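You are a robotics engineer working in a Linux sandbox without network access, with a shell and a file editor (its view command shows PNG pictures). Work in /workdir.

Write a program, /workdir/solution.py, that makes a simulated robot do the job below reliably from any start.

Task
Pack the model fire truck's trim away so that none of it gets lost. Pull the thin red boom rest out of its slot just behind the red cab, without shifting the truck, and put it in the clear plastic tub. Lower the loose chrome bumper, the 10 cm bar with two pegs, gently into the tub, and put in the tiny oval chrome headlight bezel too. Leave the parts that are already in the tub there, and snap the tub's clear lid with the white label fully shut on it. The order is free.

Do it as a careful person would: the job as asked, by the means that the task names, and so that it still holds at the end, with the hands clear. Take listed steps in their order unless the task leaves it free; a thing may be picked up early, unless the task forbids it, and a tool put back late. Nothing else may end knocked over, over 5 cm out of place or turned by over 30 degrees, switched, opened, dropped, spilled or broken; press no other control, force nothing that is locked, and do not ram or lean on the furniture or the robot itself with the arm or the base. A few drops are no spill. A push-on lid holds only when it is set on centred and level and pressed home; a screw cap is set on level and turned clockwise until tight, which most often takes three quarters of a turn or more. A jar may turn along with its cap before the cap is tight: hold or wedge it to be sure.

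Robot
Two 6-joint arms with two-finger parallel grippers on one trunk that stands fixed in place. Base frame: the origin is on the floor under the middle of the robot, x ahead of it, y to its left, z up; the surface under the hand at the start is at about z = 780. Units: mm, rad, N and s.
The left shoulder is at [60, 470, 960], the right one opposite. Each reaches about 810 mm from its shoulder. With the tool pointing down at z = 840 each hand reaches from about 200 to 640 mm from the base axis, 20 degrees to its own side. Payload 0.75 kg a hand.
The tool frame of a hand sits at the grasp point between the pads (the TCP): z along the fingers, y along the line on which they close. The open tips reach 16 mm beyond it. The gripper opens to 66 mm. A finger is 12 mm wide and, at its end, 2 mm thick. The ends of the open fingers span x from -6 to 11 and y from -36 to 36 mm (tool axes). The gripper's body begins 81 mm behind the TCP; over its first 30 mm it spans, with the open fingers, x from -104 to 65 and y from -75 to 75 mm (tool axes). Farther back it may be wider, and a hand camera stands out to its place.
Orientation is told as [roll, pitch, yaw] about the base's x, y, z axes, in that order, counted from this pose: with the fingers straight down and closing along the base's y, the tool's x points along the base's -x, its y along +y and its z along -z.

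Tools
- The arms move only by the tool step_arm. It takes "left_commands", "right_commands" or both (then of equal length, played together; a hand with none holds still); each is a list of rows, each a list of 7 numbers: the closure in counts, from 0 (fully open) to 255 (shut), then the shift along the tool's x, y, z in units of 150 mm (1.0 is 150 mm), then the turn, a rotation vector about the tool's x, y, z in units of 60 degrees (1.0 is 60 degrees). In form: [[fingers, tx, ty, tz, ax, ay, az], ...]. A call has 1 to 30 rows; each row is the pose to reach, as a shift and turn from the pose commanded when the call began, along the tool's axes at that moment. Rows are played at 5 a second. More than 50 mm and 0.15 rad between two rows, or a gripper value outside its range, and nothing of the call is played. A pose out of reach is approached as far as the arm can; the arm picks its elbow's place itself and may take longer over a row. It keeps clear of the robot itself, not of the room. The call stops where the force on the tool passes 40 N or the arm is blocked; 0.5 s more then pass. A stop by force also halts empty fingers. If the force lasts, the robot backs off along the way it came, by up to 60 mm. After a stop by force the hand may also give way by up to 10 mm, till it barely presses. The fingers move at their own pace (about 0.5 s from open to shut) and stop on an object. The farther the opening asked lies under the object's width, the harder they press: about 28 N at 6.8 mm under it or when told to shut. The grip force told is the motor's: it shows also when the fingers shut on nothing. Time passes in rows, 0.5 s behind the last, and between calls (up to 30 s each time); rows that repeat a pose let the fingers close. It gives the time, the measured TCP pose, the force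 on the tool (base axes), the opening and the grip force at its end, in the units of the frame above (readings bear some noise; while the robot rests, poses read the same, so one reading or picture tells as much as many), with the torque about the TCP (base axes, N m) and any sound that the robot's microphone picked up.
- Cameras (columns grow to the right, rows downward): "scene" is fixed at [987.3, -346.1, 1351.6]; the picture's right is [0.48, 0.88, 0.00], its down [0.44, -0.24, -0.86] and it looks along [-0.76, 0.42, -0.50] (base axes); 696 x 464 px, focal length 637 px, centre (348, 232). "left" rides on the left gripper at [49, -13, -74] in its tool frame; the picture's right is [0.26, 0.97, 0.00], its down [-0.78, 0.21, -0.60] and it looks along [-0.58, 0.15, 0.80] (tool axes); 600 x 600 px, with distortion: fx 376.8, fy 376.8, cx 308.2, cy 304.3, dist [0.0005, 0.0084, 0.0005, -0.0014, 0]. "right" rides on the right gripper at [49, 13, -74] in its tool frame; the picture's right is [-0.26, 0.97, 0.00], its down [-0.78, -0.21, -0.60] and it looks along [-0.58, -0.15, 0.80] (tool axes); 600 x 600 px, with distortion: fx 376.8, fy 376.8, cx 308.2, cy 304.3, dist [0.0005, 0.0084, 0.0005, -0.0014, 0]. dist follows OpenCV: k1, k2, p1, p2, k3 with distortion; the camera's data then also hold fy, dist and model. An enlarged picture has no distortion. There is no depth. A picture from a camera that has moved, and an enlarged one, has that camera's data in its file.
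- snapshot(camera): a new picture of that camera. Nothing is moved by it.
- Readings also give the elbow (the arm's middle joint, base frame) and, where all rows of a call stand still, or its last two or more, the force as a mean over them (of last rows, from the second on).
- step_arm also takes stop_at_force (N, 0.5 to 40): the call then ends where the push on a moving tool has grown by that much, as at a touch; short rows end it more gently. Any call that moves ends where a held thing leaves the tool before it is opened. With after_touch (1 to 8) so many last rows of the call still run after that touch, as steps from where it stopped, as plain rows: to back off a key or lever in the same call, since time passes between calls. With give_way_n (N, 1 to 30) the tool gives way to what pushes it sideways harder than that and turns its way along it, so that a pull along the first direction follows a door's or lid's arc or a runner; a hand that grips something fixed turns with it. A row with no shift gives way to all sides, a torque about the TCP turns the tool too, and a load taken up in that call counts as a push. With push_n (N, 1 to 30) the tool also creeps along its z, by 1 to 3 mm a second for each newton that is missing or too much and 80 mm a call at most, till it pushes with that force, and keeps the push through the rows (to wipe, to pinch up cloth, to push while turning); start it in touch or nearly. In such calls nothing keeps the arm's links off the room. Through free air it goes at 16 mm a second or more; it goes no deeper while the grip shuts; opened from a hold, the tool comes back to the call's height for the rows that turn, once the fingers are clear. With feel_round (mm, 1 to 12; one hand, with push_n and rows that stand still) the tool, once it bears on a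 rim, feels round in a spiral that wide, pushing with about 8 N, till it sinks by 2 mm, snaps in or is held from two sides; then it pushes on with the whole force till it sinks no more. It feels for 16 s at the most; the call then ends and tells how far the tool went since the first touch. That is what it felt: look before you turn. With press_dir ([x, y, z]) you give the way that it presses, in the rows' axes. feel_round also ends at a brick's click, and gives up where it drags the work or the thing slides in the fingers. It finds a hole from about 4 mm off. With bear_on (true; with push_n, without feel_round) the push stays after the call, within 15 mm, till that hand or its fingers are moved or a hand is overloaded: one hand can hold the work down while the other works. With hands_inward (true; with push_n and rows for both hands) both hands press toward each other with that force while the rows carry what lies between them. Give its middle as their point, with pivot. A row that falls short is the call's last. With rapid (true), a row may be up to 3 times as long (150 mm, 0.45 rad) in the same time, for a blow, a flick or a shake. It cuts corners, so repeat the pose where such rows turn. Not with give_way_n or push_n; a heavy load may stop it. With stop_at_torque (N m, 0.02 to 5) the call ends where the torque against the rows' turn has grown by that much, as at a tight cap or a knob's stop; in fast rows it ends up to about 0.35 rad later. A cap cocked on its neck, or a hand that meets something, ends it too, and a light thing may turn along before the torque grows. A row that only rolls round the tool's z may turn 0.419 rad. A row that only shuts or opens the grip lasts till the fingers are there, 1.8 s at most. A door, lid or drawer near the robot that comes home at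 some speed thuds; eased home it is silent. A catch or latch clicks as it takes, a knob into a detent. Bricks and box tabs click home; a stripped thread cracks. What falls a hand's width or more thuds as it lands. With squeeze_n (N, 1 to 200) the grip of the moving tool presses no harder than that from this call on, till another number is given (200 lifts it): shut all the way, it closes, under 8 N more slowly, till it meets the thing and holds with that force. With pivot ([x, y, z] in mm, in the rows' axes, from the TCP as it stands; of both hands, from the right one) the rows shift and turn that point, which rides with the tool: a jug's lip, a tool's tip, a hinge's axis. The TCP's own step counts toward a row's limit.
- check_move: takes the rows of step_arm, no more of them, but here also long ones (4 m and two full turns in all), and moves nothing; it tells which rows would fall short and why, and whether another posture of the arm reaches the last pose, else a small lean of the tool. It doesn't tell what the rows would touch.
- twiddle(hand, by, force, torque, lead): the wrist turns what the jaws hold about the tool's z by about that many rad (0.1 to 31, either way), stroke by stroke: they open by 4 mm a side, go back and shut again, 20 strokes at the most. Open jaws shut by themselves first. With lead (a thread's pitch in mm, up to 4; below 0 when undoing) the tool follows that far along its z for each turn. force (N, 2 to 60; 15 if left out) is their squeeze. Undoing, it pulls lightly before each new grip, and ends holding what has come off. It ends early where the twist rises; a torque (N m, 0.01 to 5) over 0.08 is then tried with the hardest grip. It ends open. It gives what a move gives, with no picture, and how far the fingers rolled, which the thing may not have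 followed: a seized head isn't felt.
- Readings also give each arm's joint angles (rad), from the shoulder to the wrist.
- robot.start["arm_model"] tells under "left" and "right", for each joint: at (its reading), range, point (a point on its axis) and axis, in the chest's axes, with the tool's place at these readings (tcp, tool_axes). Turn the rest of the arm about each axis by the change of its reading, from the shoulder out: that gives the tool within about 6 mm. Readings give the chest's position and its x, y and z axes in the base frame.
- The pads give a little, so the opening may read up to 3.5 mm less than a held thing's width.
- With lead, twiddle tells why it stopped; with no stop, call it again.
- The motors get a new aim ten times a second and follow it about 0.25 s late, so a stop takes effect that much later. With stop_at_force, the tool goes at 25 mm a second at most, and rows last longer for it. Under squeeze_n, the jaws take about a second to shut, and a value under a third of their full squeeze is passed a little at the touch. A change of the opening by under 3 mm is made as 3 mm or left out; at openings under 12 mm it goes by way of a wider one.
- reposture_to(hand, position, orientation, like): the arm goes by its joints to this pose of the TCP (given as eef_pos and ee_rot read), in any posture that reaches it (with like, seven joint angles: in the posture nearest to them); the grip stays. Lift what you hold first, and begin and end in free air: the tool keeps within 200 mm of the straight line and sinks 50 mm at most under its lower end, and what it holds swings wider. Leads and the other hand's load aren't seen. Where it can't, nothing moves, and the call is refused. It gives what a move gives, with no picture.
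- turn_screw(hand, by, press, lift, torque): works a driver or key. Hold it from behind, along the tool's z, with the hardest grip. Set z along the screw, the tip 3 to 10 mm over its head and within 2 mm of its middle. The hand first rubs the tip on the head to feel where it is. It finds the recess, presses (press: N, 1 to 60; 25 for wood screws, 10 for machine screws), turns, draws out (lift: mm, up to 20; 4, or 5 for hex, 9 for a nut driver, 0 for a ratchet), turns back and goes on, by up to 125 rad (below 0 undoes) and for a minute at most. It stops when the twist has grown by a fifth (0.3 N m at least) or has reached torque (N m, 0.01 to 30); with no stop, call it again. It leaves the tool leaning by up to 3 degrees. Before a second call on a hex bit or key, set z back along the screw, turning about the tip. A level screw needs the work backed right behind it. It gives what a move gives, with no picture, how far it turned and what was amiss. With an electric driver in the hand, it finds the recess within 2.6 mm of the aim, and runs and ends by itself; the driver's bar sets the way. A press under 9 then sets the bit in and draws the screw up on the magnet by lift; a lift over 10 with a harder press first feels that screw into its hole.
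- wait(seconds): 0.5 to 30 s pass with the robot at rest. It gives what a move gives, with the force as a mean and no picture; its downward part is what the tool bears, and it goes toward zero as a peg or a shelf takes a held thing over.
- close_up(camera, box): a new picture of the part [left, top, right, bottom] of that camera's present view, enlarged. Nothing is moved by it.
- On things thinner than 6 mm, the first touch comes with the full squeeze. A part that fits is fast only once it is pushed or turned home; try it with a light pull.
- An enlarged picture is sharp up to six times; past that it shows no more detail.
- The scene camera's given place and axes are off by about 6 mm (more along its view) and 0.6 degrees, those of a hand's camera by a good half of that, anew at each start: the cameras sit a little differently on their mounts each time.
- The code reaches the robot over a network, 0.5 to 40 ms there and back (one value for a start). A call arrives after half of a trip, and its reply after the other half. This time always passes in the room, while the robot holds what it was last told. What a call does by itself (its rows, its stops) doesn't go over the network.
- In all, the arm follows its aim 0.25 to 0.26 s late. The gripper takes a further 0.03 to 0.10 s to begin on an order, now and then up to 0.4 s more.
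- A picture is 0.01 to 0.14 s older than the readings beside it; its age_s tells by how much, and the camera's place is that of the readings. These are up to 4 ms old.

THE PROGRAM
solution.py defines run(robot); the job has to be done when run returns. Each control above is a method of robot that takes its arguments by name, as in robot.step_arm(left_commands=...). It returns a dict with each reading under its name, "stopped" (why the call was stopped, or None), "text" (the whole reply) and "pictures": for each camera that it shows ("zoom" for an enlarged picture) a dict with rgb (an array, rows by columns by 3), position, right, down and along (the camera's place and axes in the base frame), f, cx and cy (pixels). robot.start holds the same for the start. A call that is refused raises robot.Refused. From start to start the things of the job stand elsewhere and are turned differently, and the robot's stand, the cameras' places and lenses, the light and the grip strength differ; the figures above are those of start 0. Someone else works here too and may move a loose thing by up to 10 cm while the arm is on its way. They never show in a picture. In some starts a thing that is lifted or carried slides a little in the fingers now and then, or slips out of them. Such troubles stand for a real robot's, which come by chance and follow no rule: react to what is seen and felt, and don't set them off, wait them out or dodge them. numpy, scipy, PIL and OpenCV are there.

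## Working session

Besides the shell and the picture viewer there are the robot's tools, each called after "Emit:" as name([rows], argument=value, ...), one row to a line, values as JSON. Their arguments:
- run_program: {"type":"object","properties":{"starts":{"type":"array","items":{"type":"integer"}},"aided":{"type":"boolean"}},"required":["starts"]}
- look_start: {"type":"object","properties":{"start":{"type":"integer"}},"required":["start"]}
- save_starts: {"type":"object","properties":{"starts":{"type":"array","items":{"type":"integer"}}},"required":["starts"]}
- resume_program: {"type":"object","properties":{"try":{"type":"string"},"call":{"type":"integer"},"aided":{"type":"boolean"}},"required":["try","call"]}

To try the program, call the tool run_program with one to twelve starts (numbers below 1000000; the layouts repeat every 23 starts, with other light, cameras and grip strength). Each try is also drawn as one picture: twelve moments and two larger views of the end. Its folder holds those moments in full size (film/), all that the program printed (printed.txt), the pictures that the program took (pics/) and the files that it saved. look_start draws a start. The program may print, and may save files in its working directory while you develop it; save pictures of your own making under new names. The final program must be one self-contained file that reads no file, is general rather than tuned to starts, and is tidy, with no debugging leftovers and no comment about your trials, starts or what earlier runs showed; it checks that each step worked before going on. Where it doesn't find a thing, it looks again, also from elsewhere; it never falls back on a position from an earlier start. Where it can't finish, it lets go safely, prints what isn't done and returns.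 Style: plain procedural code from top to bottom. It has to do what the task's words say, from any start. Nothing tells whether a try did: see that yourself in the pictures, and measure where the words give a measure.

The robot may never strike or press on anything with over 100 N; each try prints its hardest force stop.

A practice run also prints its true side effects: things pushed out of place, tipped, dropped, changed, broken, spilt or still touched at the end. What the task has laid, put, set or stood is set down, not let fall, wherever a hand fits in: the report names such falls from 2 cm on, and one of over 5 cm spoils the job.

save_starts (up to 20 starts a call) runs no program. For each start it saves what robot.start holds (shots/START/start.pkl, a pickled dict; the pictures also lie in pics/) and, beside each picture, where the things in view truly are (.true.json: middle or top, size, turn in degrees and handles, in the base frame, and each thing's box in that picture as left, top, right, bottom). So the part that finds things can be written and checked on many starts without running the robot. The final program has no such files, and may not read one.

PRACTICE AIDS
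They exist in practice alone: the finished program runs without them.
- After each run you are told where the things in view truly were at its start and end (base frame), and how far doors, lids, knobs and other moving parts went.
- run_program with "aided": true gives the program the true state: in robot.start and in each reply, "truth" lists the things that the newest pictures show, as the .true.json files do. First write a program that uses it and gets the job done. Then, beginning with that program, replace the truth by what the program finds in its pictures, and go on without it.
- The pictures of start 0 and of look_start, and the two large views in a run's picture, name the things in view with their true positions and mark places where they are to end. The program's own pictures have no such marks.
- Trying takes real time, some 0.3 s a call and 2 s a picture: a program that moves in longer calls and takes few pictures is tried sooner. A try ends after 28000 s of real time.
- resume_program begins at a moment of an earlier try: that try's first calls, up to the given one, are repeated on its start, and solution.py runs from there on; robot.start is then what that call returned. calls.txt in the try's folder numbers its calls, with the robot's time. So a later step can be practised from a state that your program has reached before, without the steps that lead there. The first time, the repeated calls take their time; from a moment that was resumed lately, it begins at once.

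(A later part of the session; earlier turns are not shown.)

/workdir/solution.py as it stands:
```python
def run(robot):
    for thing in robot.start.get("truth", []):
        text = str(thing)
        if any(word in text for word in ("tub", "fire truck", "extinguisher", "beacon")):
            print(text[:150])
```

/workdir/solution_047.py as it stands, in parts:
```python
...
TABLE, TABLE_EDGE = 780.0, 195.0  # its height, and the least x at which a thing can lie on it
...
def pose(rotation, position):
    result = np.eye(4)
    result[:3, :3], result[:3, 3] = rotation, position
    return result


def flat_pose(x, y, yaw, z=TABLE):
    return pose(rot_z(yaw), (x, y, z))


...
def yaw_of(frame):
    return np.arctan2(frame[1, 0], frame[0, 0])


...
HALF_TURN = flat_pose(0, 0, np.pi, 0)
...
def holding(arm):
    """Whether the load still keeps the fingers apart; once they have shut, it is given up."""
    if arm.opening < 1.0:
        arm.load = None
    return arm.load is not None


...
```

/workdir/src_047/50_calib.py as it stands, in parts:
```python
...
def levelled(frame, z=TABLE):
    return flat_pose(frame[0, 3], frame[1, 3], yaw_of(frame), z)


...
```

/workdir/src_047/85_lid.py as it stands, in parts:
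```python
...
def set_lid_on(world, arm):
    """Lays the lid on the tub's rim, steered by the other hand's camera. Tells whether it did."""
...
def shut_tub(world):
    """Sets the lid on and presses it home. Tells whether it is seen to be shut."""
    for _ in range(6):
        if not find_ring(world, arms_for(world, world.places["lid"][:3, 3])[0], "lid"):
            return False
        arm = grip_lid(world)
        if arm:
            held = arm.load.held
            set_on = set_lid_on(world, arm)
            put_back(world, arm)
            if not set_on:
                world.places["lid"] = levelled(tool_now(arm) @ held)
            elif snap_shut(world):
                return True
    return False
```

Emit:
resume_program(try="047_start4011", call=226, aided=true)

```text
start 4011: the program ran to its end; ended at 417 s after 0 calls; force stops 0; side effects: none; picture: runs/057_start4011/film.png
truly, at the start (base frame, mm): boom rest middle [638.0, 53.0, 854.0], turned -89.0 degrees; parts tub middle [370.0, 44.0, 805.0], turned -105.0 degrees; chrome bumper middle [302.0, 252.0, 792.0], turned 27.0 degrees; headlight bezel middle [244.0, 168.0, 782.0], turned -113.0 degrees; tub lid middle [380.0, -150.0, 783.0], turned -90.0 degrees; roof beacon middle [381.0, 28.0, 786.0], turned -109.0 degrees; model extinguisher middle [328.0, 50.0, 785.0], turned -99.0 degrees; roof beacon middle [392.0, 59.0, 786.0], turned -109.0 degrees; model extinguisher middle [335.0, 71.0, 785.0], turned -109.0 degrees; rear left wheel middle [608.0, -175.0, 804.0], turned to -0.0 degrees (shut 0.0, open 360.0); truck cab middle [637.0, 128.0, 841.0], turned -89.0 degrees; model fire truck middle [640.0, -49.0, 824.0], turned -89.0 degrees; front left wheel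 middle [595.0, 104.0, 804.0], turned to -0.0 degrees (shut 0.0, open 360.0)
truly, at the end (base frame, mm): boom rest middle [348.0, 17.0, 783.0], turned -115.0 degrees; parts tub middle [371.0, 43.0, 805.0], turned -105.0 degrees; chrome bumper middle [409.0, 37.0, 794.0], turned -166.0 degrees; headlight bezel middle [369.0, 66.0, 783.0], turned -16.0 degrees; tub lid middle [371.0, 43.0, 828.0], turned -105.0 degrees; roof beacon middle [381.0, 26.0, 786.0], turned -108.0 degrees; model extinguisher middle [328.0, 49.0, 785.0], turned -99.0 degrees; roof beacon middle [392.0, 58.0, 786.0], turned -110.0 degrees; model extinguisher middle [335.0, 70.0, 785.0], turned -109.0 degrees; clothes peg leg middle [521.0, 590.0, 790.0], turned to -0.0 degrees (shut 0.0, open 14.0); rear left wheel middle [608.0, -172.0, 804.0], turned to -4.6 degrees (shut 0.0, open 360.0); clothes peg middle [520.0, 585.0, 784.0], turned -95.0 degrees; clothes peg leg middle [550.0, 590.0, 790.0], turned to -0.0 degrees (shut 0.0, open 14.0); model fire truck middle [639.0, -47.0, 824.0], turned -89.0 degrees; clothes peg middle [550.0, 585.0, 784.0], turned -87.0 degrees; clothes peg leg middle [579.0, 590.0, 790.0], turned to -0.0 degrees (shut 0.0, open 14.0)
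truly, parts that move: rear left wheel turns from 0 (shut) to 360 (open) degrees: -0 at the start, -4.6 to -0 on the way, -4.6 at the end; front left wheel turns from 0 (shut) to 360 (open) degrees: -0 at the start, -6.2 to -0 on the way, -6.2 at the end; clothes peg leg turns from 0 (shut) to 14 (open) degrees: -0 at the start, -0 to -0 on the way, -0 at the end; clothes peg leg turns from 0 (shut) to 14 (open) degrees: -0 at the start, -0 to -0 on the way, -0 at the end; clothes peg leg turns from 0 (shut) to 14 (open) degrees: -0 at the start, -0 to -0 on the way, -0 at the end; clothes peg leg turns from 0 (shut) to 14 (open) degrees: -0 at the start, -0 to -0 on the way, -0 at the end
{'name': 'parts tub', 'centre': [371.0, 43.0, 805.0], 'size': [128.0, 184.0, 50.0], 'yaw': -105.0, 'tilt': 0, 'foot_top_z': [780.0, 830.0]}
{'name': 'tub lid', 'centre': [371.0, 43.0, 828.0], 'size': [132.0, 188.0, 7.0], 'yaw': -105.0, 'tilt': 0, 'foot_top_z': [824.0, 831.0]}
{'name': 'roof beacon', 'centre': [381.0, 26.0, 786.0], 'size': [9.0, 9.0, 12.0], 'yaw': -108.0, 'tilt': 104, 'foot_top_z': [779.0, 794.0]}
{'name': 'model extinguisher', 'centre': [328.0, 49.0, 785.0], 'size': [7.0, 25.0, 7.0], 'yaw': -99.0, 'tilt': 17, 'foot_top_z': [781.0, 790.0]}
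{'name': 'roof beacon', 'centre': [392.0, 58.0, 786.0], 'size': [9.0, 9.0, 12.0], 'yaw': -110.0, 'tilt': 104, 'foot_top_z': [779.0, 793.0]}
{'name': 'model extinguisher', 'centre': [335.0, 70.0, 785.0], 'size': [7.0, 25.0, 7.0], 'yaw': -109.0, 'tilt': 17, 'foot_top_z': [781.0, 790.0]}
{'name': 'model fire truck', 'centre': [639.0, -47.0, 824.0], 'size': [452.0, 101.0, 66.0], 'yaw': -89.0, 'tilt': 0, 'foot_top_z': [790.0, 857.0]}
```

```bash
cd /workdir; cp solution_047.py solution.py; md5sum solution.py runs/047_start4000/solution.py; for s in $(seq 4000 4011); do echo "$s: $(ls runs/047_start$s/pics/*.png | wc -l) pics: $(grep -E 'snapshot|close_up' runs/047_start$s/calls.txt | awk '{printf "%d ", $2}')"; done; grep -v -E '^[0-9]+ [0-9.]+ s (step_arm|snapshot|close_up)$' runs/047_start4000/calls.txt | head
python3 - <<'E'
import glob, cv2, numpy as np, re
for s,n in ((4000,10),(4007,10),(4010,15)):
    fs=sorted(glob.glob(f'runs/047_start{s}/pics/*.png'),key=lambda p:int(re.match(r'\d+',p.split('/')[-1]).group()))[-n:]
    t=[]
    for f in fs:
        im=cv2.resize(cv2.imread(f),(280,280),interpolation=cv2.INTER_AREA); cv2.putText(im,f'{s} {f.split("/")[-1][:-4]}',(3,14),0,0.5,(0,255,255),1); t.append(im)
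    cv2.imwrite(f'dev/end{s}.png',np.vstack([np.hstack(t[i:i+5]) for i in range(0,n,5)]))
cv2.imwrite('dev/end_a.png',np.vstack([cv2.imread('dev/end4000.png'),cv2.imread('dev/end4007.png')]))
E
```

```text
5f2c7f2dab7f39d297d58d675ee67e16  solution.py
5f2c7f2dab7f39d297d58d675ee67e16  runs/047_start4000/solution.py
4000: 63 pics: 5 8 10 16 18 21 32 36 40 44 47 56 58 62 65 68 82 82 90 93 99 99 111 111 141 141 146 146 160 167 174 187 190 196 196 208 208 233 253 273 276 282 282 291 291 299 299 313 324 340 343 349 349 356 360 391 398 416 444 478 
4001: 61 pics: 5 8 10 16 18 21 32 36 39 43 47 56 61 64 68 73 90 90 98 101 106 106 119 119 133 145 152 170 174 178 179 189 189 207 219 237 240 245 245 251 251 253 253 266 279 289 293 297 297 305 308 329 336 343 350 368 395 436 
4002: 57 pics: 4 7 10 16 18 20 32 35 39 43 46 55 60 64 68 73 91 91 99 102 107 107 118 119 133 140 146 157 160 165 165 176 176 202 222 236 239 244 244 249 249 263 273 284 287 292 292 299 303 324 331 348 374 414 
4003: 58 pics: 4 7 9 15 17 20 32 35 39 42 45 54 59 63 66 71 88 88 96 99 107 108 121 121 125 125 147 155 162 173 176 183 183 195 195 221 234 243 246 255 255 260 260 273 287 298 301 309 309 316 320 342 349 364 403 
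4004: 57 pics: 5 7 10 16 18 21 32 35 39 42 46 54 59 63 67 72 89 89 97 100 105 105 119 119 133 138 144 157 160 165 165 176 176 202 219 234 237 242 242 249 249 263 274 284 288 292 293 299 303 327 334 353 381 422 
4005: 57 pics: 5 7 10 16 18 21 32 35 39 42 46 55 59 63 67 72 89 89 97 100 106 106 120 120 134 139 145 156 159 165 165 176 176 202 213 230 233 239 239 244 244 264 279 291 294 300 300 307 311 332 339 354 372 410 
4006: 56 pics: 5 7 10 15 18 20 31 35 38 42 45 54 57 61 64 67 81 81 88 92 98 98 109 109 123 127 133 144 147 153 154 166 166 184 195 213 216 222 222 228 228 242 255 267 270 276 276 283 287 308 315 331 363 
4007: 71 pics: 5 7 9 16 18 21 32 36 40 43 47 56 61 65 68 73 90 90 98 101 106 106 117 117 120 123 125 131 134 136 151 152 166 175 182 196 199 204 204 215 215 233 253 270 273 278 278 284 284 298 308 320 323 328 328 335 338 360 367 383 412 423 425 428 449 456 466 508 
4008: 69 pics: 5 7 10 16 18 20 32 35 39 43 47 60 68 72 76 81 99 99 107 110 116 116 130 130 137 140 142 148 151 153 169 170 184 190 191 199 200 202 209 220 223 229 229 240 240 259 277 291 295 300 301 306 306 319 331 343 346 352 352 359 362 384 391 407 426 462 
4009: 57 pics: 4 7 9 15 18 20 32 35 39 43 46 55 60 63 67 72 89 89 96 100 104 105 117 117 131 137 143 153 157 161 161 173 173 199 209 223 226 231 231 236 236 250 264 277 280 285 285 292 295 317 324 339 366 407 
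4010: 67 pics: 5 8 10 16 19 21 33 36 40 44 48 61 69 73 77 82 100 100 108 110 115 115 126 126 141 151 158 174 176 181 181 192 192 218 228 243 245 250 250 257 257 271 289 303 306 310 310 317 321 342 345 368 370 373 405 407 409 433 440 448 455 473 499 537 
4011: 60 pics: 4 7 9 15 18 20 32 35 39 42 46 55 59 63 67 71 88 88 96 99 105 106 117 117 131 142 149 168 171 179 179 191 191 209 219 239 243 248 248 258 258 260 260 274 287 298 301 307 307 314 318 339 346 353 360 376 416 
```

View /workdir/dev/end_a.png

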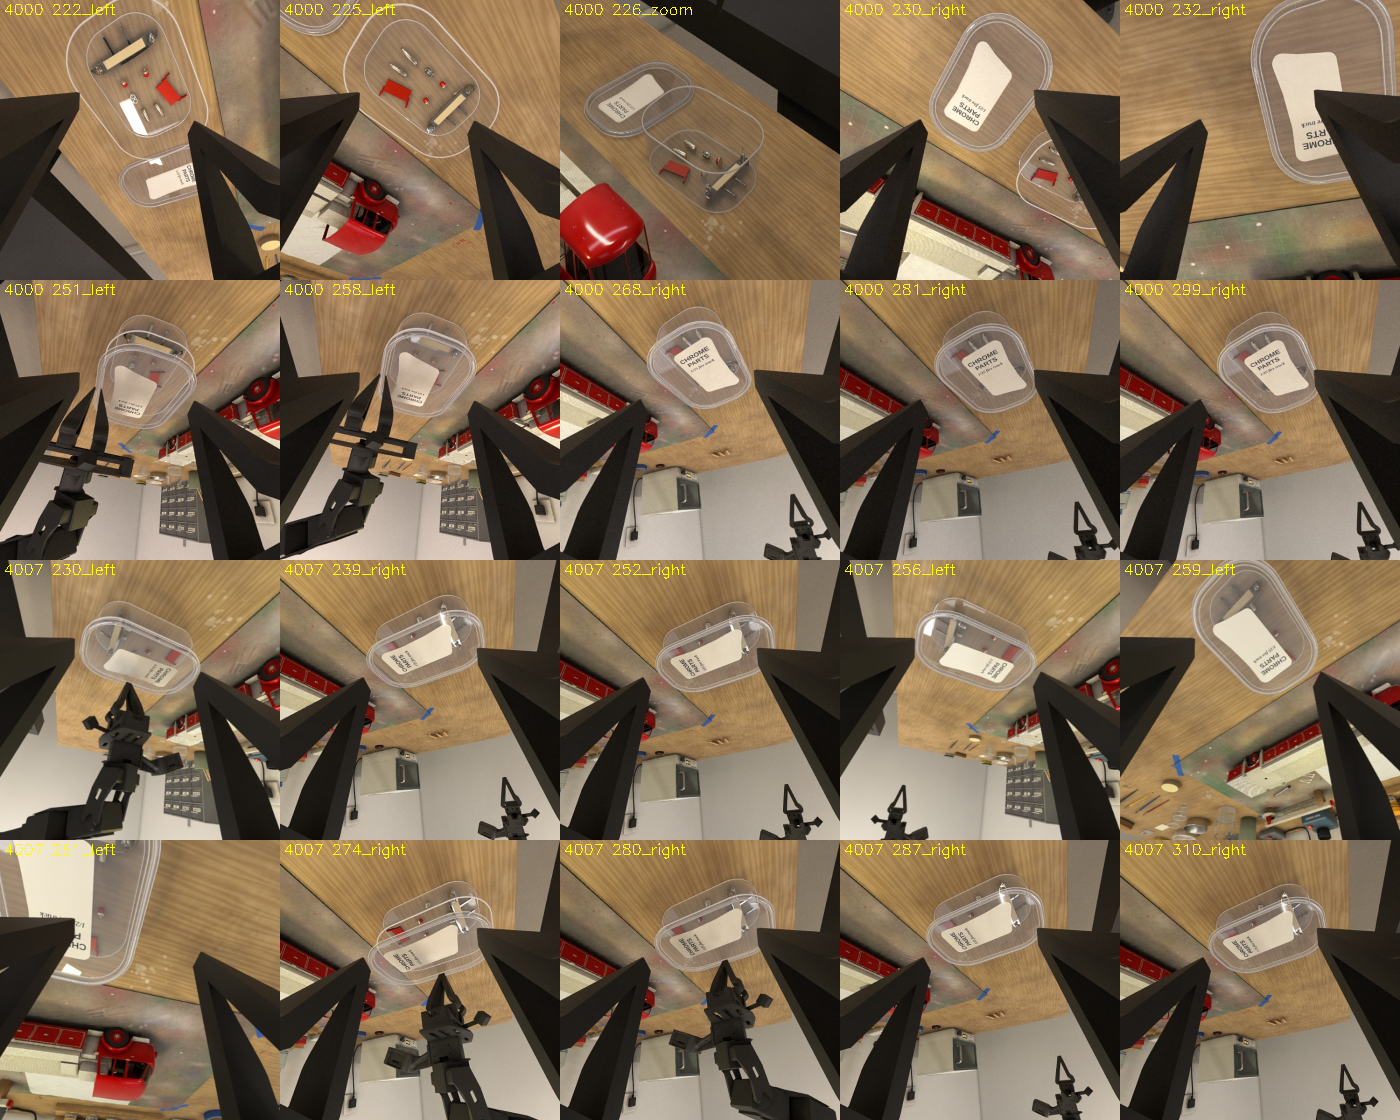

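View /workdir/dev/end4010.png

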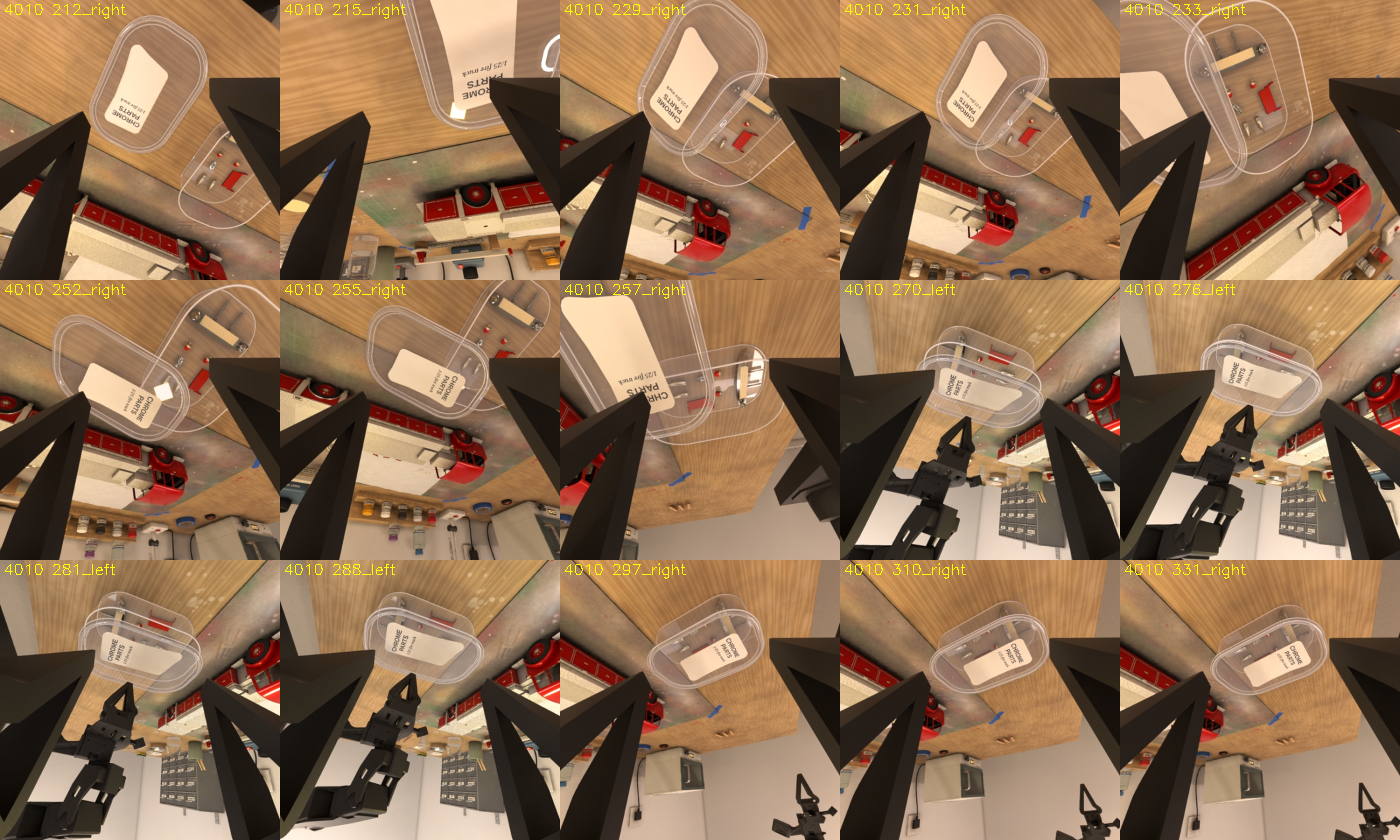

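```bash
cd /workdir; python3 - <<'E'
import glob, cv2, numpy as np, re
rows=[]
for s,a,b in ((4007,20,35),(4008,20,40)):
    fs=sorted(glob.glob(f'runs/047_start{s}/pics/*.png'),key=lambda p:int(re.match(r'\d+',p.split('/')[-1]).group()))[a+3:b+3]
    t=[]
    for f in fs:
        im=cv2.resize(cv2.imread(f),(260,260),interpolation=cv2.INTER_AREA); cv2.putText(im,f'{s} {f.split("/")[-1][:-4]}',(3,14),0,0.5,(0,255,255),1); t.append(im)
    cv2.imwrite(f'dev/mid{s}.png',np.vstack([np.hstack(t[i:i+5]) for i in range(0,len(t),5)]))
E
cat src/70_seek.py
```

```text
# ---------------------------------------------------------------- looking for things

SURVEYS = ((0.0, 370.0), (40 * DEG, 430.0), (-40 * DEG, 320.0))      # the hand's yaw and the x that it looks at
WORK_AREA = 490.0               # loose parts are sought this far round the tub


def arms_for(world, point):
    """Both arms, the one nearer to this point first."""
    return sorted(world.arms.values(), key=lambda arm: abs(point[1] - SHOULDER[arm.hand][1]))


def look_down(world, arm, target, distance, turn=0.0, slant=8 * DEG):
    """A picture of the target by this arm's camera, or by the other's if it is out of reach; or None."""
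    for each in (arm, world.arms[OTHER[arm.hand]]):
        tool = viewpoint(each, target, distance, bearing(each, target) + turn, slant)
        if tool is not None and not each.load:
            return look_from(world, each, tool)
    return None


def refit_ring(world, view, name):
    """Notes where the tub or the lid now is, if this picture shows it near its last place. Tells whether it does.

    The lid may also lie on the tub or lean on it."""
    last = world.places[name]
    fit = FIT[name](view, last, LYING, 4.0)
    for height in (0.0,) if name == "tub" else (0.0, 48.0, 24.0):
        if fit.support.min() < 0.6 or fit.in_view < 0.4:
            found = seek_ring(view, name, np.r_[last[:2, 3], TABLE + height], (170, 170), ANYHOW if height else LOOSE)
            fit = FIT[name](view, levelled(found.pose) if name == "tub" else found.pose, LYING, 4.0) if found else fit
    if fit.support.min() < 0.5 or fit.in_view < 0.4:
        return False
    if name == "tub":
        fit.pose = levelled(fit.pose if fit.pose[:3, 0] @ last[:3, 0] > 0 else fit.pose @ HALF_TURN, fit.pose[2, 3])
    world.places[name] = fit.pose
    return True


def find_ring(world, arm, name):
    """A picture that shows the tub or the lid from above, once its place is noted; or None."""
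    for sweep in (None, *SURVEYS):
        if sweep:
            survey(world, *sweep)
        for _ in range(3 if name in world.places else 0):
            last = world.places[name]
            view = look_down(world, arm, last[:3, 3], 270)
            if not view or not refit_ring(world, view, name):
                break
            if np.linalg.norm(world.places[name][:2, 3] - last[:2, 3]) < 25:
                return view
    return None


def tub_off_from_afar(world):
    """How far from its noted place the fixed camera sees the tub; None if it doesn't, as with an arm in the way."""
    place = world.places["tub"][:3, 3]
    view = from_afar(world.robot, place + 25 * UP, 140)
    fit = seek_ring(view, "tub", place)
    if not fit:
        return None
    eye, sight = view.camera[:3, 3], fit.pose[:3, 3] - view.camera[:3, 3]
    return eye + sight * (TABLE - eye[2]) / sight[2] - place


def inspect_tub(world):
    """Notes where the tub stands and which parts of its floor are taken. Tells whether it could."""
    for _ in range(3):
        arm = arms_for(world, world.places["tub"][:3, 3])[0]
        views = [find_ring(world, arm, "tub")]
        if not views[0]:
            return False
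        tub = world.places["tub"]
        views += [look_down(world, arm, tub[:3, 3], 260, turn * DEG, 14 * DEG) for turn in (-80, 80)]
        if all(view and fit_tub(view, tub, FIXED, 2.0).support[0] > 0.5 for view in views):
            world.taken = contents_of(tub, views)
            off = tub_off_from_afar(world)
            world.afar_error = world.afar_error if off is None else off
            return True
    return False


def tub_in_place(world):
    """Whether the tub stands where it was last inspected, for all that the fixed camera can tell."""
    off = tub_off_from_afar(world)
    if off is None:
        return True
    return np.linalg.norm(off) < 35 if world.afar_error is None else np.linalg.norm(off - world.afar_error) < 6


def lying_free(world, points):
    """Whether these points lie on the table, and neither in the tub nor on the lid."""
    tub, lid = (apply(inverse(world.places[name]), points) for name in ("tub", "lid"))
    return (points[..., 0] > TABLE_EDGE) & (depth_inside(TUB_FLOOR, tub) < 0) & (depth_inside(TUB_RIM, lid) < 0)


def likely_places(world, views, name):
    """Where these pictures seem to show a part outside the tub, best first."""
    found, places = [], []
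    for view in views:
        found += matches(view, name, np.r_[400, view.camera[1, 3], TABLE], (190, 260), count=8)
    for score, place in sorted(found, key=lambda match: -match[0]):
        if (score > 0.6 * LOOKS[name].sure and lying_free(world, place[:3, 3])
                and np.linalg.norm(place[:3, 3] - world.places["tub"][:3, 3]) < WORK_AREA
                and all(np.linalg.norm(place[:2, 3] - other[:2, 3]) > 20 for other in places)):
            places.append(place)
    return places[:3]


def confirm(world, view, name, centre, half, yaws=None):
    """The exact pose of a thing that this picture shows round `centre`, or None."""
    for score, guess in matches(view, name, centre, half, yaws, count=3):
        thing = LOOKS[name]
        if score > 0.6 * thing.sure and lying_free(world, guess[:3, 3]):
            score, place = match_closely(close_up(view, guess[:3, 3] + thing.face * UP, thing.radius + 20), name, guess)
            if score > thing.sure:
                return place
    return None
```

View /workdir/dev/mid4007.png

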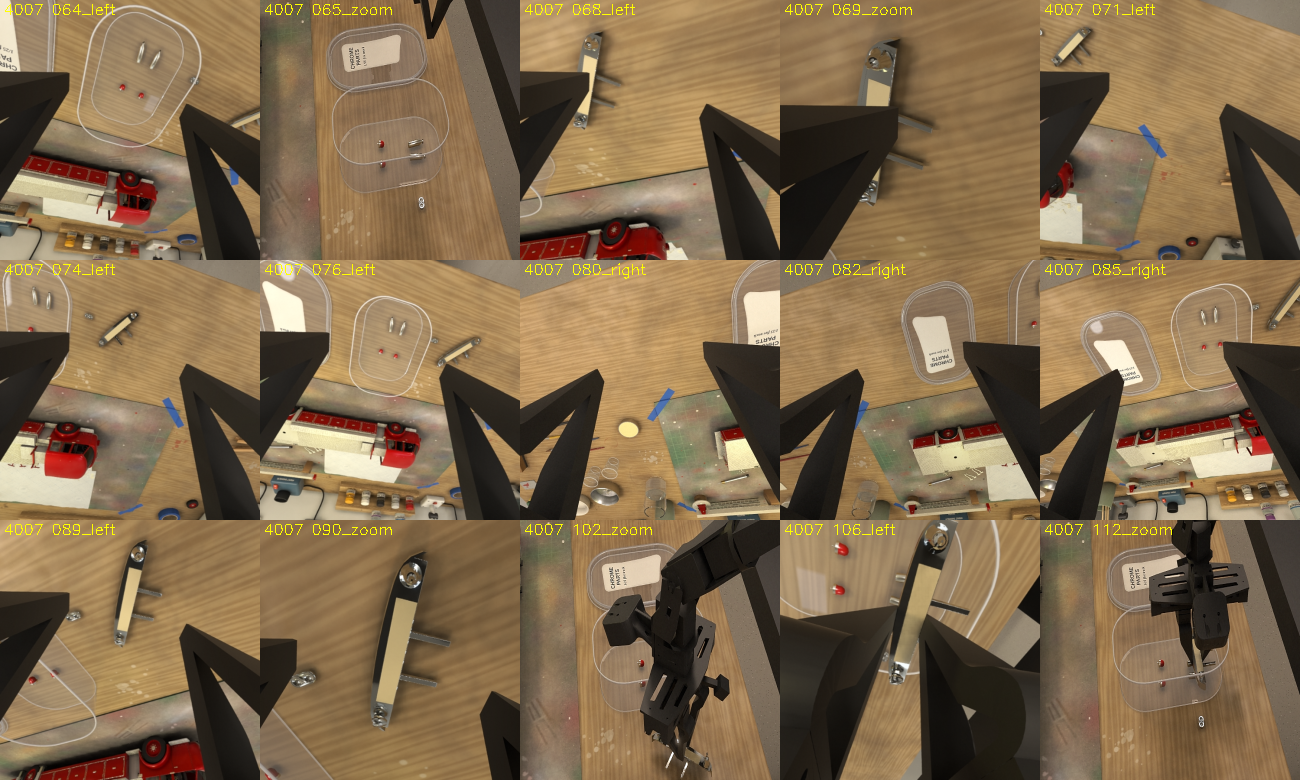

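View /workdir/dev/mid4008.png

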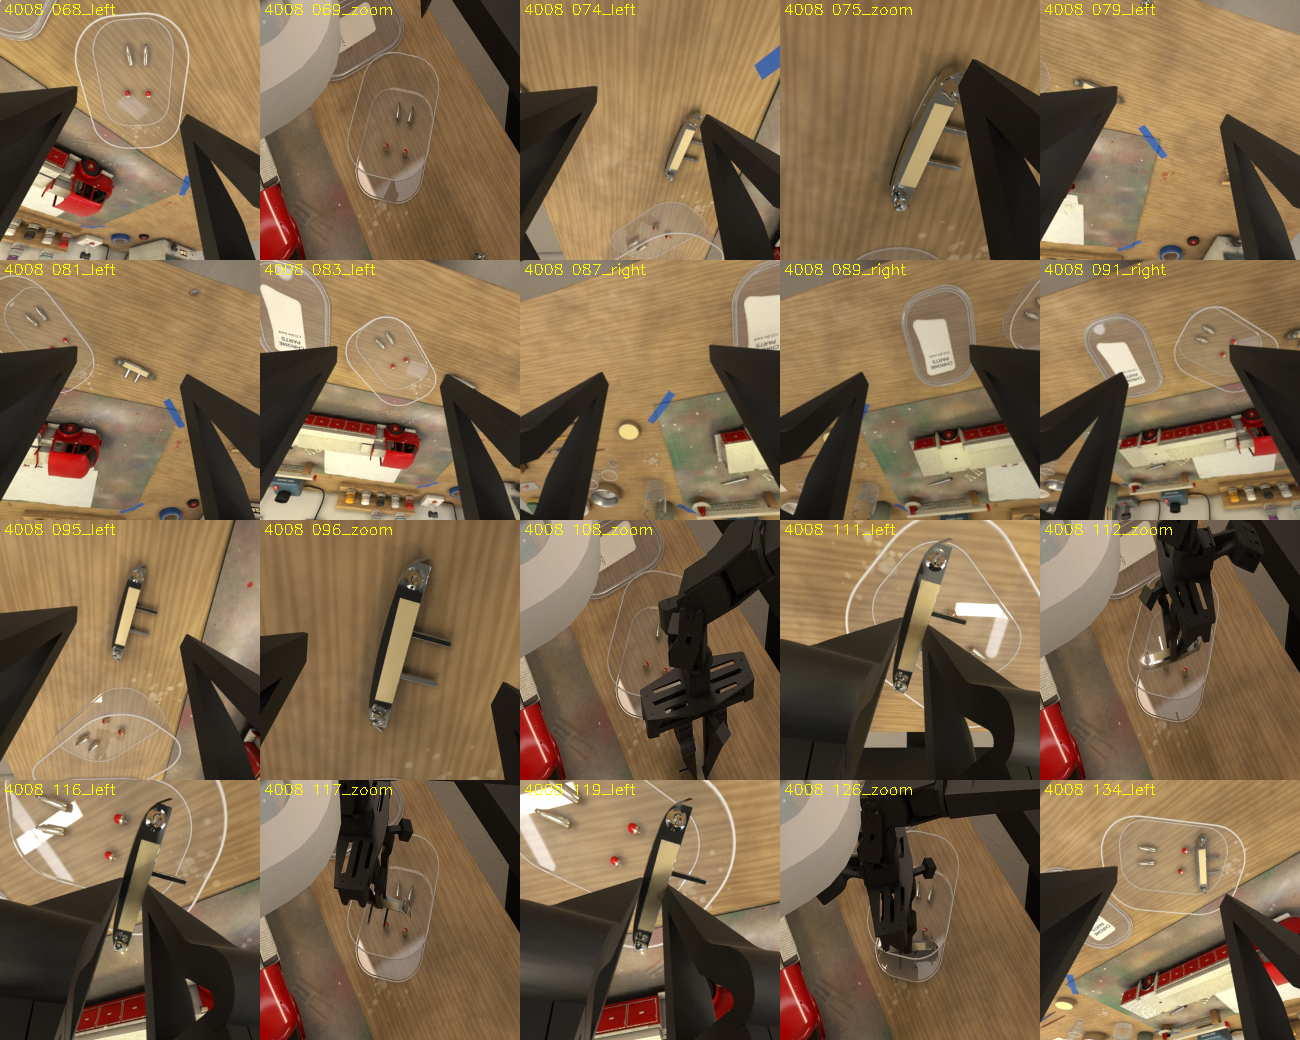

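```bash
cd /workdir; grep -n "def survey" -B2 -A34 src/*.py | cut -d- -f2- | cut -c1-140; grep -n 'places\[.*\] *=\|places.update\|places.pop\|places = ' src/*.py; grep -n "def resting_place" -A52 src/75_plan.py; grep -n "taken" src/*.py
```

```text
129-
130-
src/50_calib.py:131:def survey(world, yaw=0.0, x=370.0):
132-    """Pictures of the whole table top in front of the robot."""
133-    views = []
134-    for hand, side in (("left", 1), ("right", -1)):
135-        for y in (360, 200, 40):
136-            target = np.array([x, side * y, TABLE])
137-            tool = viewpoint(world.arms[hand], target, 340, yaw, 10 * DEG)
138-            if tool is not None and not world.arms[hand].load:
139-                views.append(look_from(world, world.arms[hand], tool))
140-                note_rings(world, views[-1], target, (190, 260))
141-    world.views = views
142-
143-
144-def calibrate(world):
145-    """Looks at the tub and the lid from all round with both hands. Tells whether the arms' errors are known."""
146-    for first_turn in (0, 30, -30):
147-        for arm in world.arms.values():
148-            for turn, slant, distance in ((-110, 10, 240), (-50, 42, 270), (0, 5, 240), (50, 42, 270), (110, 10, 240)):
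149-                nearest = min(world.places, key=lambda name: abs(world.places[name][1, 3] - SHOULDER[arm.hand][1]))
150-                target = world.places[nearest if slant > 20 or turn == 0 else "tub"][:3, 3]
151-                yaw = bearing(arm, target) + (first_turn + turn) * DEG
152-                tool = viewpoint(arm, target + 15 * UP, distance, yaw, slant * DEG)
153-                if tool is not None:
154-                    note_rings(world, look_from(world, arm, tool), target, (210, 260))
155-        if world.sightings and settle_errors(world):
156-            return True
157-    return False
src/50_calib.py:58:        places = dict(zip(names, values[24:].reshape(-1, 3)))
src/50_calib.py:101:            world.places[s.name] = levelled(true_tool(s.view.arm, s.view.q) @ world.sightings[i].seen)
src/50_calib.py:111:            world.places[name] = levelled(fit.pose)
src/70_seek.py:37:    world.places[name] = fit.pose
src/70_seek.py:100:    found, places = [], []
src/85_lid.py:55:        lid = world.places["lid"] = fit.pose
src/85_lid.py:129:            world.places["lid"] = lid
src/85_lid.py:140:            world.places["lid"] = lid
src/85_lid.py:205:                world.places["lid"] = levelled(tool_now(arm) @ held)
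94:def resting_place(world, arm, load):
95-    """The best tool pose to let go of a part on the tub's floor, as (cost, tool pose in the tub's frame), or None."""
96-    tub, name, held = world.places["tub"], load.name, load.held
97-    walls = depth_inside(TUB_FLOOR, FLOOR_CELLS)
98-    free = ndimage.distance_transform_edt(~world.taken) - ndimage.distance_transform_edt(world.taken)
99-    cells = np.argwhere(walls > 5)[:, ::-1]
100-    cells = cells[(cells % 3 == 0).all(1)]
101-    hull, hand = apply(held, hull_of(name)), hand_points(load.release)
102-    best = None
103-    for lean, toward in LEANS:
104-        tool = tool_at(np.zeros(3), 0.0, lean, toward)
105-        tool = shifted(tool, (1 - min(apply(tool, hull)[:, 2].min(), apply(tool, hand)[:, 2].min())) * UP)
106-        part, fingers = apply(tool, hull), apply(tool, hand)
107-        effort = lean / (16 * DEG) + (part[:, 2].mean() - LOOKS[name].face / 2 - 1) / 1.5
108-        if (best and effort > best[0]) or apply(tool, BODY)[:, 2].min() < TUB_HEIGHT + 8:
109-            continue
110-        face = (tool @ held)[:3, 2]
111-        sides = [-np.sign(face[2])] if abs(face[2]) > 0.17 else [1, -1]
112-        toppled = [part + side * np.minimum(part[:, 2:], LOAD_HEIGHT) * face for side in sides]
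113-        by_walls = np.vstack([part, fingers[fingers[:, 2] < TUB_HEIGHT + 4]]) * (1, 1, TUB_FLARE)
114-        by_parts = np.vstack([part, fingers[fingers[:, 2] < LOAD_HEIGHT], *toppled]) * (1, 1, 0)
115-        for yaw in np.arange(0, 360, 15) * DEG:
116-            turn = rot_z(yaw).T
117-            room = np.minimum(room_round(cells, walls, by_walls @ turn), room_round(cells, free, by_parts @ turn))
118-            costs = effort + 1.5 * np.maximum(8 - room, 0) + 2 / np.maximum(room, 8)
119-            for k in np.argsort(costs)[:60:3]:
120-                if best and costs[k] > best[0]:
121-                    break
122-                spot = flat_pose(*(cells[k] - FLOOR_HALF), yaw, 0) @ tool
123-                over = shifted(tub @ spot, HOVER * UP)
124-                cost = costs[k] + max(span_of(arm, joints_for(arm, over)) - 578, 0) / 5
125-                if (not best or cost < best[0]) and reachable(arm, over) and reachable(arm, tub @ spot):
126-                    best = (cost, spot)
127-    return best
src/60_parts.py:110:    """Which cells of the tub's floor are taken. Glints differ from picture to picture, and so drop out."""
src/70_seek.py:68:    """Notes where the tub stands and which parts of its floor are taken. Tells whether it could."""
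src/70_seek.py:77:            world.taken = contents_of(tub, views)
src/75_plan.py:98:    free = ndimage.distance_transform_edt(~world.taken) - ndimage.distance_transform_edt(world.taken)
src/80_parts.py:274:    before, world.last_seen = world.taken, None
src/80_parts.py:278:        return inspect_tub(world) and np.sum(world.taken & ~ndimage.binary_dilation(before, iterations=3)) > 50
src/80_parts.py:289:        if seen_in_tub() and (stowed or world.taken.sum() - before.sum() > 0.8 * area):
src/90_main.py:32:                            sightings=[], views=[], first_views=[], last_seen=None, truck=None, taken=None,
```

```bash
cd /workdir; sed -n 40,129p src/50_calib.py; grep -n "def levelled" -A8 src/*.py; grep -n "HALF_TURN *=" src/*.py; grep -n "def seek_ring" -A32 src/30_rim.py
```

```text
def camera_turn(errors):
    turn = rot_of(errors[9:])
    return pose(turn, PADS - turn @ PADS)


def solve_errors(sightings, spells):
    """Fits both arms' errors and one resting place for each spell; spells[i] names that of sighting i."""
    names = sorted(set(spells))

    def errors_in(values):
        return {"left": values[:12] * ERROR_SPREAD, "right": values[12:24] * ERROR_SPREAD}

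    def placed(errors):
        turns = {hand: camera_turn(errors[hand]) for hand in errors}
        return [true_tool(SimpleNamespace(hand=s.hand, errors=errors[s.hand][:9]), s.view.q) @ turns[s.hand] @ s.seen
                for s in sightings]

    def misfit(values):
        places = dict(zip(names, values[24:].reshape(-1, 3)))
        rows = []
        for s, spell, frame in zip(sightings, spells, placed(errors_in(values))):
            x, y, yaw = places[spell]
            turned = (-frame[1, 2], frame[0, 2], wrap(yaw_of(frame) - yaw, np.pi))
            rows.append(s.weight @ np.r_[turned, frame[:3, 3] - (x, y, TABLE)])
        return np.r_[np.ravel(rows), values[:24]]

    firsts = [placed(errors_in(np.zeros(24)))[spells.index(name)] for name in names]
    values = np.r_[np.zeros(24), np.ravel([(f[0, 3], f[1, 3], yaw_of(f)) for f in firsts])]
    for loss, scale in (("soft_l1", 4.0), ("cauchy", 2.5)):
        result = least_squares(misfit, values, loss=loss, f_scale=scale, x_scale="jac", max_nfev=15, ftol=1e-3)
        values = result.x
    return SimpleNamespace(errors=errors_in(values), cost=result.cost,
                           places=[flat_pose(*values[24:].reshape(-1, 3)[names.index(spell)]) for spell in spells],
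                           agrees=np.linalg.norm(result.fun[:-24].reshape(-1, 6), axis=1) < 5.0)


def fit_errors(sightings):
    """The best account of the sightings, allowing that a thing was moved between two of them."""
    best = solve_errors(sightings, [(s.name, 0) for s in sightings])
    for name in ("tub", "lid"):
        own = [i for i, s in enumerate(sightings) if s.name == name]
        if np.sum(~best.agrees[own]) > 1:
            for cut in own[1:]:
                spells = [(s.name, int(s.name == name and i >= cut)) for i, s in enumerate(sightings)]
                other = solve_errors(sightings, spells)
                other.cost += 8.0
                best = min(best, other, key=lambda account: account.cost)
    return best


def settle_errors(world):
    """Gives the arms the errors that their sightings tell, fitting each picture anew with them."""
    for last in (False, True):
        account = fit_errors(world.sightings)
        for hand, arm in world.arms.items():
            arm.errors, arm.mount = account.errors[hand][:9], camera_turn(account.errors[hand]) @ arm.mount
        for i, (s, place) in enumerate(zip(world.sightings, account.places)):
            s.seen = camera_turn(account.errors[s.hand]) @ s.seen
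            again = None if last else FIT[s.name](renewed(s.view), place, reach=4.0)
            if again and again.support.min() > s.support:
                world.sightings[i] = sighting_of(s.view, s.name, again)
            world.places[s.name] = levelled(true_tool(s.view.arm, s.view.q) @ world.sightings[i].seen)
    hands = [s.hand for s, agrees in zip(world.sightings, account.agrees) if agrees]
    return account.agrees.mean() > 0.7 and all(hands.count(hand) >= 4 for hand in world.arms)


def note_rings(world, view, centre, half):
    """Notes the tub and the lid where this picture shows them."""
    for name in FIT:
        fit = seek_ring(view, name, centre, half)
        if fit:
            world.places[name] = levelled(fit.pose)
            if view.arm.mount_known and fit.in_view > 0.6:
                world.sightings.append(sighting_of(view, name, fit))


def make_way(world, arm):
    other = world.arms[OTHER[arm.hand]]
    if abs(tool_now(other)[1, 3] - SHOULDER[other.hand][1]) > 60:
        park(other)


def look_from(world, arm, tool):
    """Clears the other hand away, goes to this pose and takes a picture past the open fingers."""
    make_way(world, arm)
    travel(arm, tool)
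    if arm.opening < FULL_OPENING - 2:
        set_fingers(arm, FULL_OPENING)
    return snapshot(arm)

src/50_calib.py:19:def levelled(frame, z=TABLE):
src/50_calib.py-20-    return flat_pose(frame[0, 3], frame[1, 3], yaw_of(frame), z)
src/50_calib.py-21-
src/50_calib.py-22-
src/50_calib.py-23-# ---------------------------------------------------------------- calibration
src/50_calib.py-24-# The joints read a few degrees off. The tub and the lid lie level on the table and look the
src/50_calib.py-25-# same from everywhere, which gives those errors away.
src/50_calib.py-26-
src/50_calib.py-27-# For each arm: six joint offsets, the shoulder's shift and the camera's turn about the fingertips.
src/30_rim.py:14:HALF_TURN = flat_pose(0, 0, np.pi, 0)
```

```bash
cd /workdir; python3 - <<'E'
import re
def sub(path, old, new):
    s=open(path).read(); assert s.count(old)==1,(path,old,s.count(old)); open(path,'w').write(s.replace(old,new))
sub('src/50_calib.py','''def levelled(frame, z=TABLE):
    return flat_pose(frame[0, 3], frame[1, 3], yaw_of(frame), z)
''','''def levelled(frame, z=TABLE):
    return flat_pose(frame[0, 3], frame[1, 3], yaw_of(frame), z)


def turned_like(frame, last):
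    """The tub and the lid look alike from both ends: of their two poses, the one nearer to the last."""
    return frame if frame[:3, 0] @ last[:3, 0] > 0 else frame @ HALF_TURN
''')
sub('src/50_calib.py','''            world.places[name] = levelled(fit.pose)
''','''            world.places[name] = levelled(turned_like(fit.pose, world.places.get(name, fit.pose)))
''')
sub('src/70_seek.py','''        fit.pose = levelled(fit.pose if fit.pose[:3, 0] @ last[:3, 0] > 0 else fit.pose @ HALF_TURN, fit.pose[2, 3])
''','''        fit.pose = levelled(turned_like(fit.pose, last), fit.pose[2, 3])
''')
sub('src/85_lid.py','''            set_on = set_lid_on(world, arm)
''','''            set_on = set_lid_on(world, arm)
            if not (set_on or holding(arm)):
                print("The lid slipped out of the fingers.")
''')
E
grep -n "def holding" -A14 src/*.py | cut -d- -f3-; dev/build.sh; awk 'length>120' solution.py; diff solution_047.py solution.py
```

```text
src/80_parts.py:10:def holding(arm):
    """Whether the load still keeps the fingers apart; once they have shut, it is given up."""
    if arm.opening < 1.0:
        arm.load = None
    return arm.load is not None


def take(arm, name, place, width):
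    """Shuts the fingers on a thing of about this width. Tells whether they hold it."""
    set_fingers(arm, 0.0, rows=6)
    if 0.45 * width < arm.opening < width + 4:
        arm.load = load_of(name, tool_now(arm), place, arm.opening)
    return holding(arm)


1776 solution.py
716a717,721
> def turned_like(frame, last):
>     """The tub and the lid look alike from both ends: of their two poses, the one nearer to the last."""
>     return frame if frame[:3, 0] @ last[:3, 0] > 0 else frame @ HALF_TURN
> 
> 
805c810
<             world.places[name] = levelled(fit.pose)
---
>             world.places[name] = levelled(turned_like(fit.pose, world.places.get(name, fit.pose)))
1004c1009
<         fit.pose = levelled(fit.pose if fit.pose[:3, 0] @ last[:3, 0] > 0 else fit.pose @ HALF_TURN, fit.pose[2, 3])
---
>         fit.pose = levelled(turned_like(fit.pose, last), fit.pose[2, 3])
1721a1727,1728
>             if not (set_on or holding(arm)):
>                 print("The lid slipped out of the fingers.")
```

Emit:
run_program(starts=[4007,4008], aided=false)

```text
start 4007: the program ran to its end; ended at 401 s after 217 calls; force stops 0; side effects: none; picture: runs/058_start4007/film.png
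truly, at the start (base frame, mm): boom rest middle [638.0, 53.0, 854.0], turned -89.0 degrees; parts tub middle [380.0, 30.0, 805.0], turned -90.0 degrees; chrome bumper middle [372.0, 248.0, 792.0], turned 58.0 degrees; headlight bezel middle [345.0, 115.0, 782.0], turned 84.0 degrees; tub lid middle [380.0, -150.0, 783.0], turned -90.0 degrees; model extinguisher middle [337.0, 25.0, 785.0], turned -84.0 degrees; roof beacon middle [395.0, 18.0, 786.0], turned -94.0 degrees; model extinguisher middle [339.0, 47.0, 785.0], turned -94.0 degrees; roof beacon middle [397.0, 50.0, 786.0], turned -94.0 degrees; rear left wheel middle [608.0, -175.0, 804.0], turned to -0.0 degrees (shut 0.0, open 360.0); front left wheel middle [595.0, 104.0, 804.0], turned to -0.0 degrees (shut 0.0, open 360.0); truck cab middle [637.0, 128.0, 841.0], turned -89.0 degrees; model fire truck middle [640.0, -49.0, 824.0], turned -89.0 degrees; magnifier head middle [652.0, 268.0, 1254.0], turned to -0.0 degrees (shut -15.0, open 60.0)
truly, at the end (base frame, mm): boom rest middle [362.0, -1.0, 783.0], turned -127.0 degrees; parts tub middle [374.0, 33.0, 805.0], turned -90.0 degrees; chrome bumper middle [433.0, 34.0, 794.0], turned 0.0 degrees; headlight bezel middle [366.0, 52.0, 783.0], turned 180.0 degrees; wax tin middle [555.0, -480.0, 787.0], turned -90.0 degrees; cement brush middle [545.0, -661.0, 783.0], turned -92.0 degrees; dusting brush middle [507.0, -684.0, 785.0], turned -89.0 degrees; wide paint brush middle [580.0, -662.0, 784.0], turned -86.0 degrees; fine paint brush middle [612.0, -661.0, 783.0], turned -89.0 degrees; mixing cup middle [670.0, -570.0, 801.0], turned -90.0 degrees; magnifier head middle [652.0, 268.0, 1254.0], turned to -0.0 degrees (shut -15.0, open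 60.0)
truly, parts that move: rear left wheel turns from 0 (shut) to 360 (open) degrees: -0 at the start, -1.8 to -0 on the way, -1.8 at the end; front left wheel turns from 0 (shut) to 360 (open) degrees: -0 at the start, -1.8 to -0 on the way, -1.8 at the end; magnifier head turns from -15 (shut) to 60 (open) degrees: -0 at the start, -0 to -0 on the way, -0 at the end; clothes peg leg turns from 0 (shut) to 14 (open) degrees: -0 at the start, -0 to -0 on the way, -0 at the end; clothes peg leg turns from 0 (shut) to 14 (open) degrees: -0 at the start, -0 to -0 on the way, -0 at the end; clothes peg leg turns from 0 (shut) to 14 (open) degrees: -0 at the start, -0 to -0 on the way, -0 at the end
The trim is in the tub and the lid is shut.

start 4008: the program ran to its end; ended at 469 s after 260 calls; force stops 0; side effects: none; picture: runs/058_start4008/film.png
truly, at the start (base frame, mm): boom rest middle [638.0, 53.0, 854.0], turned -89.0 degrees; parts tub middle [398.0, 48.0, 805.0], turned -42.0 degrees; chrome bumper middle [387.0, 283.0, 792.0], turned -16.0 degrees; headlight bezel middle [256.0, 284.0, 782.0], turned -63.0 degrees; model extinguisher middle [358.0, 29.0, 785.0], turned -46.0 degrees; model extinguisher middle [373.0, 13.0, 785.0], turned -36.0 degrees; tub lid middle [380.0, -150.0, 783.0], turned -90.0 degrees; roof beacon middle [395.0, 74.0, 786.0], turned -46.0 degrees; roof beacon middle [417.0, 51.0, 786.0], turned -46.0 degrees; magnifier head middle [652.0, 268.0, 1254.0], turned to -0.0 degrees (shut -15.0, open 60.0); truck cab middle [637.0, 128.0, 841.0], turned -89.0 degrees; front left wheel middle [595.0, 104.0, 804.0], turned to -0.0 degrees (shut 0.0, open 360.0); model fire truck middle [640.0, -49.0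, 824.0], turned -89.0 degrees; rear left wheel middle [608.0, -175.0, 804.0], turned to -0.0 degrees (shut 0.0, open 360.0)
truly, at the end (base frame, mm): boom rest middle [414.0, 13.0, 783.0], turned 141.0 degrees; parts tub middle [400.0, 48.0, 805.0], turned -43.0 degrees; chrome bumper middle [437.0, 86.0, 794.0], turned 47.0 degrees; headlight bezel middle [383.0, 55.0, 783.0], turned -133.0 degrees; wax tin middle [555.0, -480.0, 787.0], turned -90.0 degrees; cement brush middle [545.0, -661.0, 783.0], turned -92.0 degrees; dusting brush middle [507.0, -684.0, 785.0], turned -89.0 degrees; wide paint brush middle [580.0, -662.0, 784.0], turned -86.0 degrees; fine paint brush middle [612.0, -661.0, 783.0], turned -89.0 degrees; mixing cup middle [670.0, -570.0, 801.0], turned -90.0 degrees; magnifier head middle [652.0, 268.0, 1254.0], turned to -0.0 degrees (shut -15.0, open 60.0)
truly, parts that move: magnifier head turns from -15 (shut) to 60 (open) degrees: -0 at the start, -0 to -0 on the way, -0 at the end; front left wheel turns from 0 (shut) to 360 (open) degrees: -0 at the start, -0.2 to 0.4 on the way, 0.4 at the end; rear left wheel turns from 0 (shut) to 360 (open) degrees: -0 at the start, -0 to 0.4 on the way, 0.4 at the end; clothes peg leg turns from 0 (shut) to 14 (open) degrees: -0 at the start, -0 to -0 on the way, -0 at the end; clothes peg leg turns from 0 (shut) to 14 (open) degrees: -0 at the start, -0 to -0 on the way, -0 at the end; clothes peg leg turns from 0 (shut) to 14 (open) degrees: -0 at the start, -0 to -0 on the way, -0 at the end; clothes peg leg turns from 0 (shut) to 14 (open) degrees: -0 at the start, -0 to -0 on the way, -0 at the end
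The trim is in the tub and the lid is shut.
```

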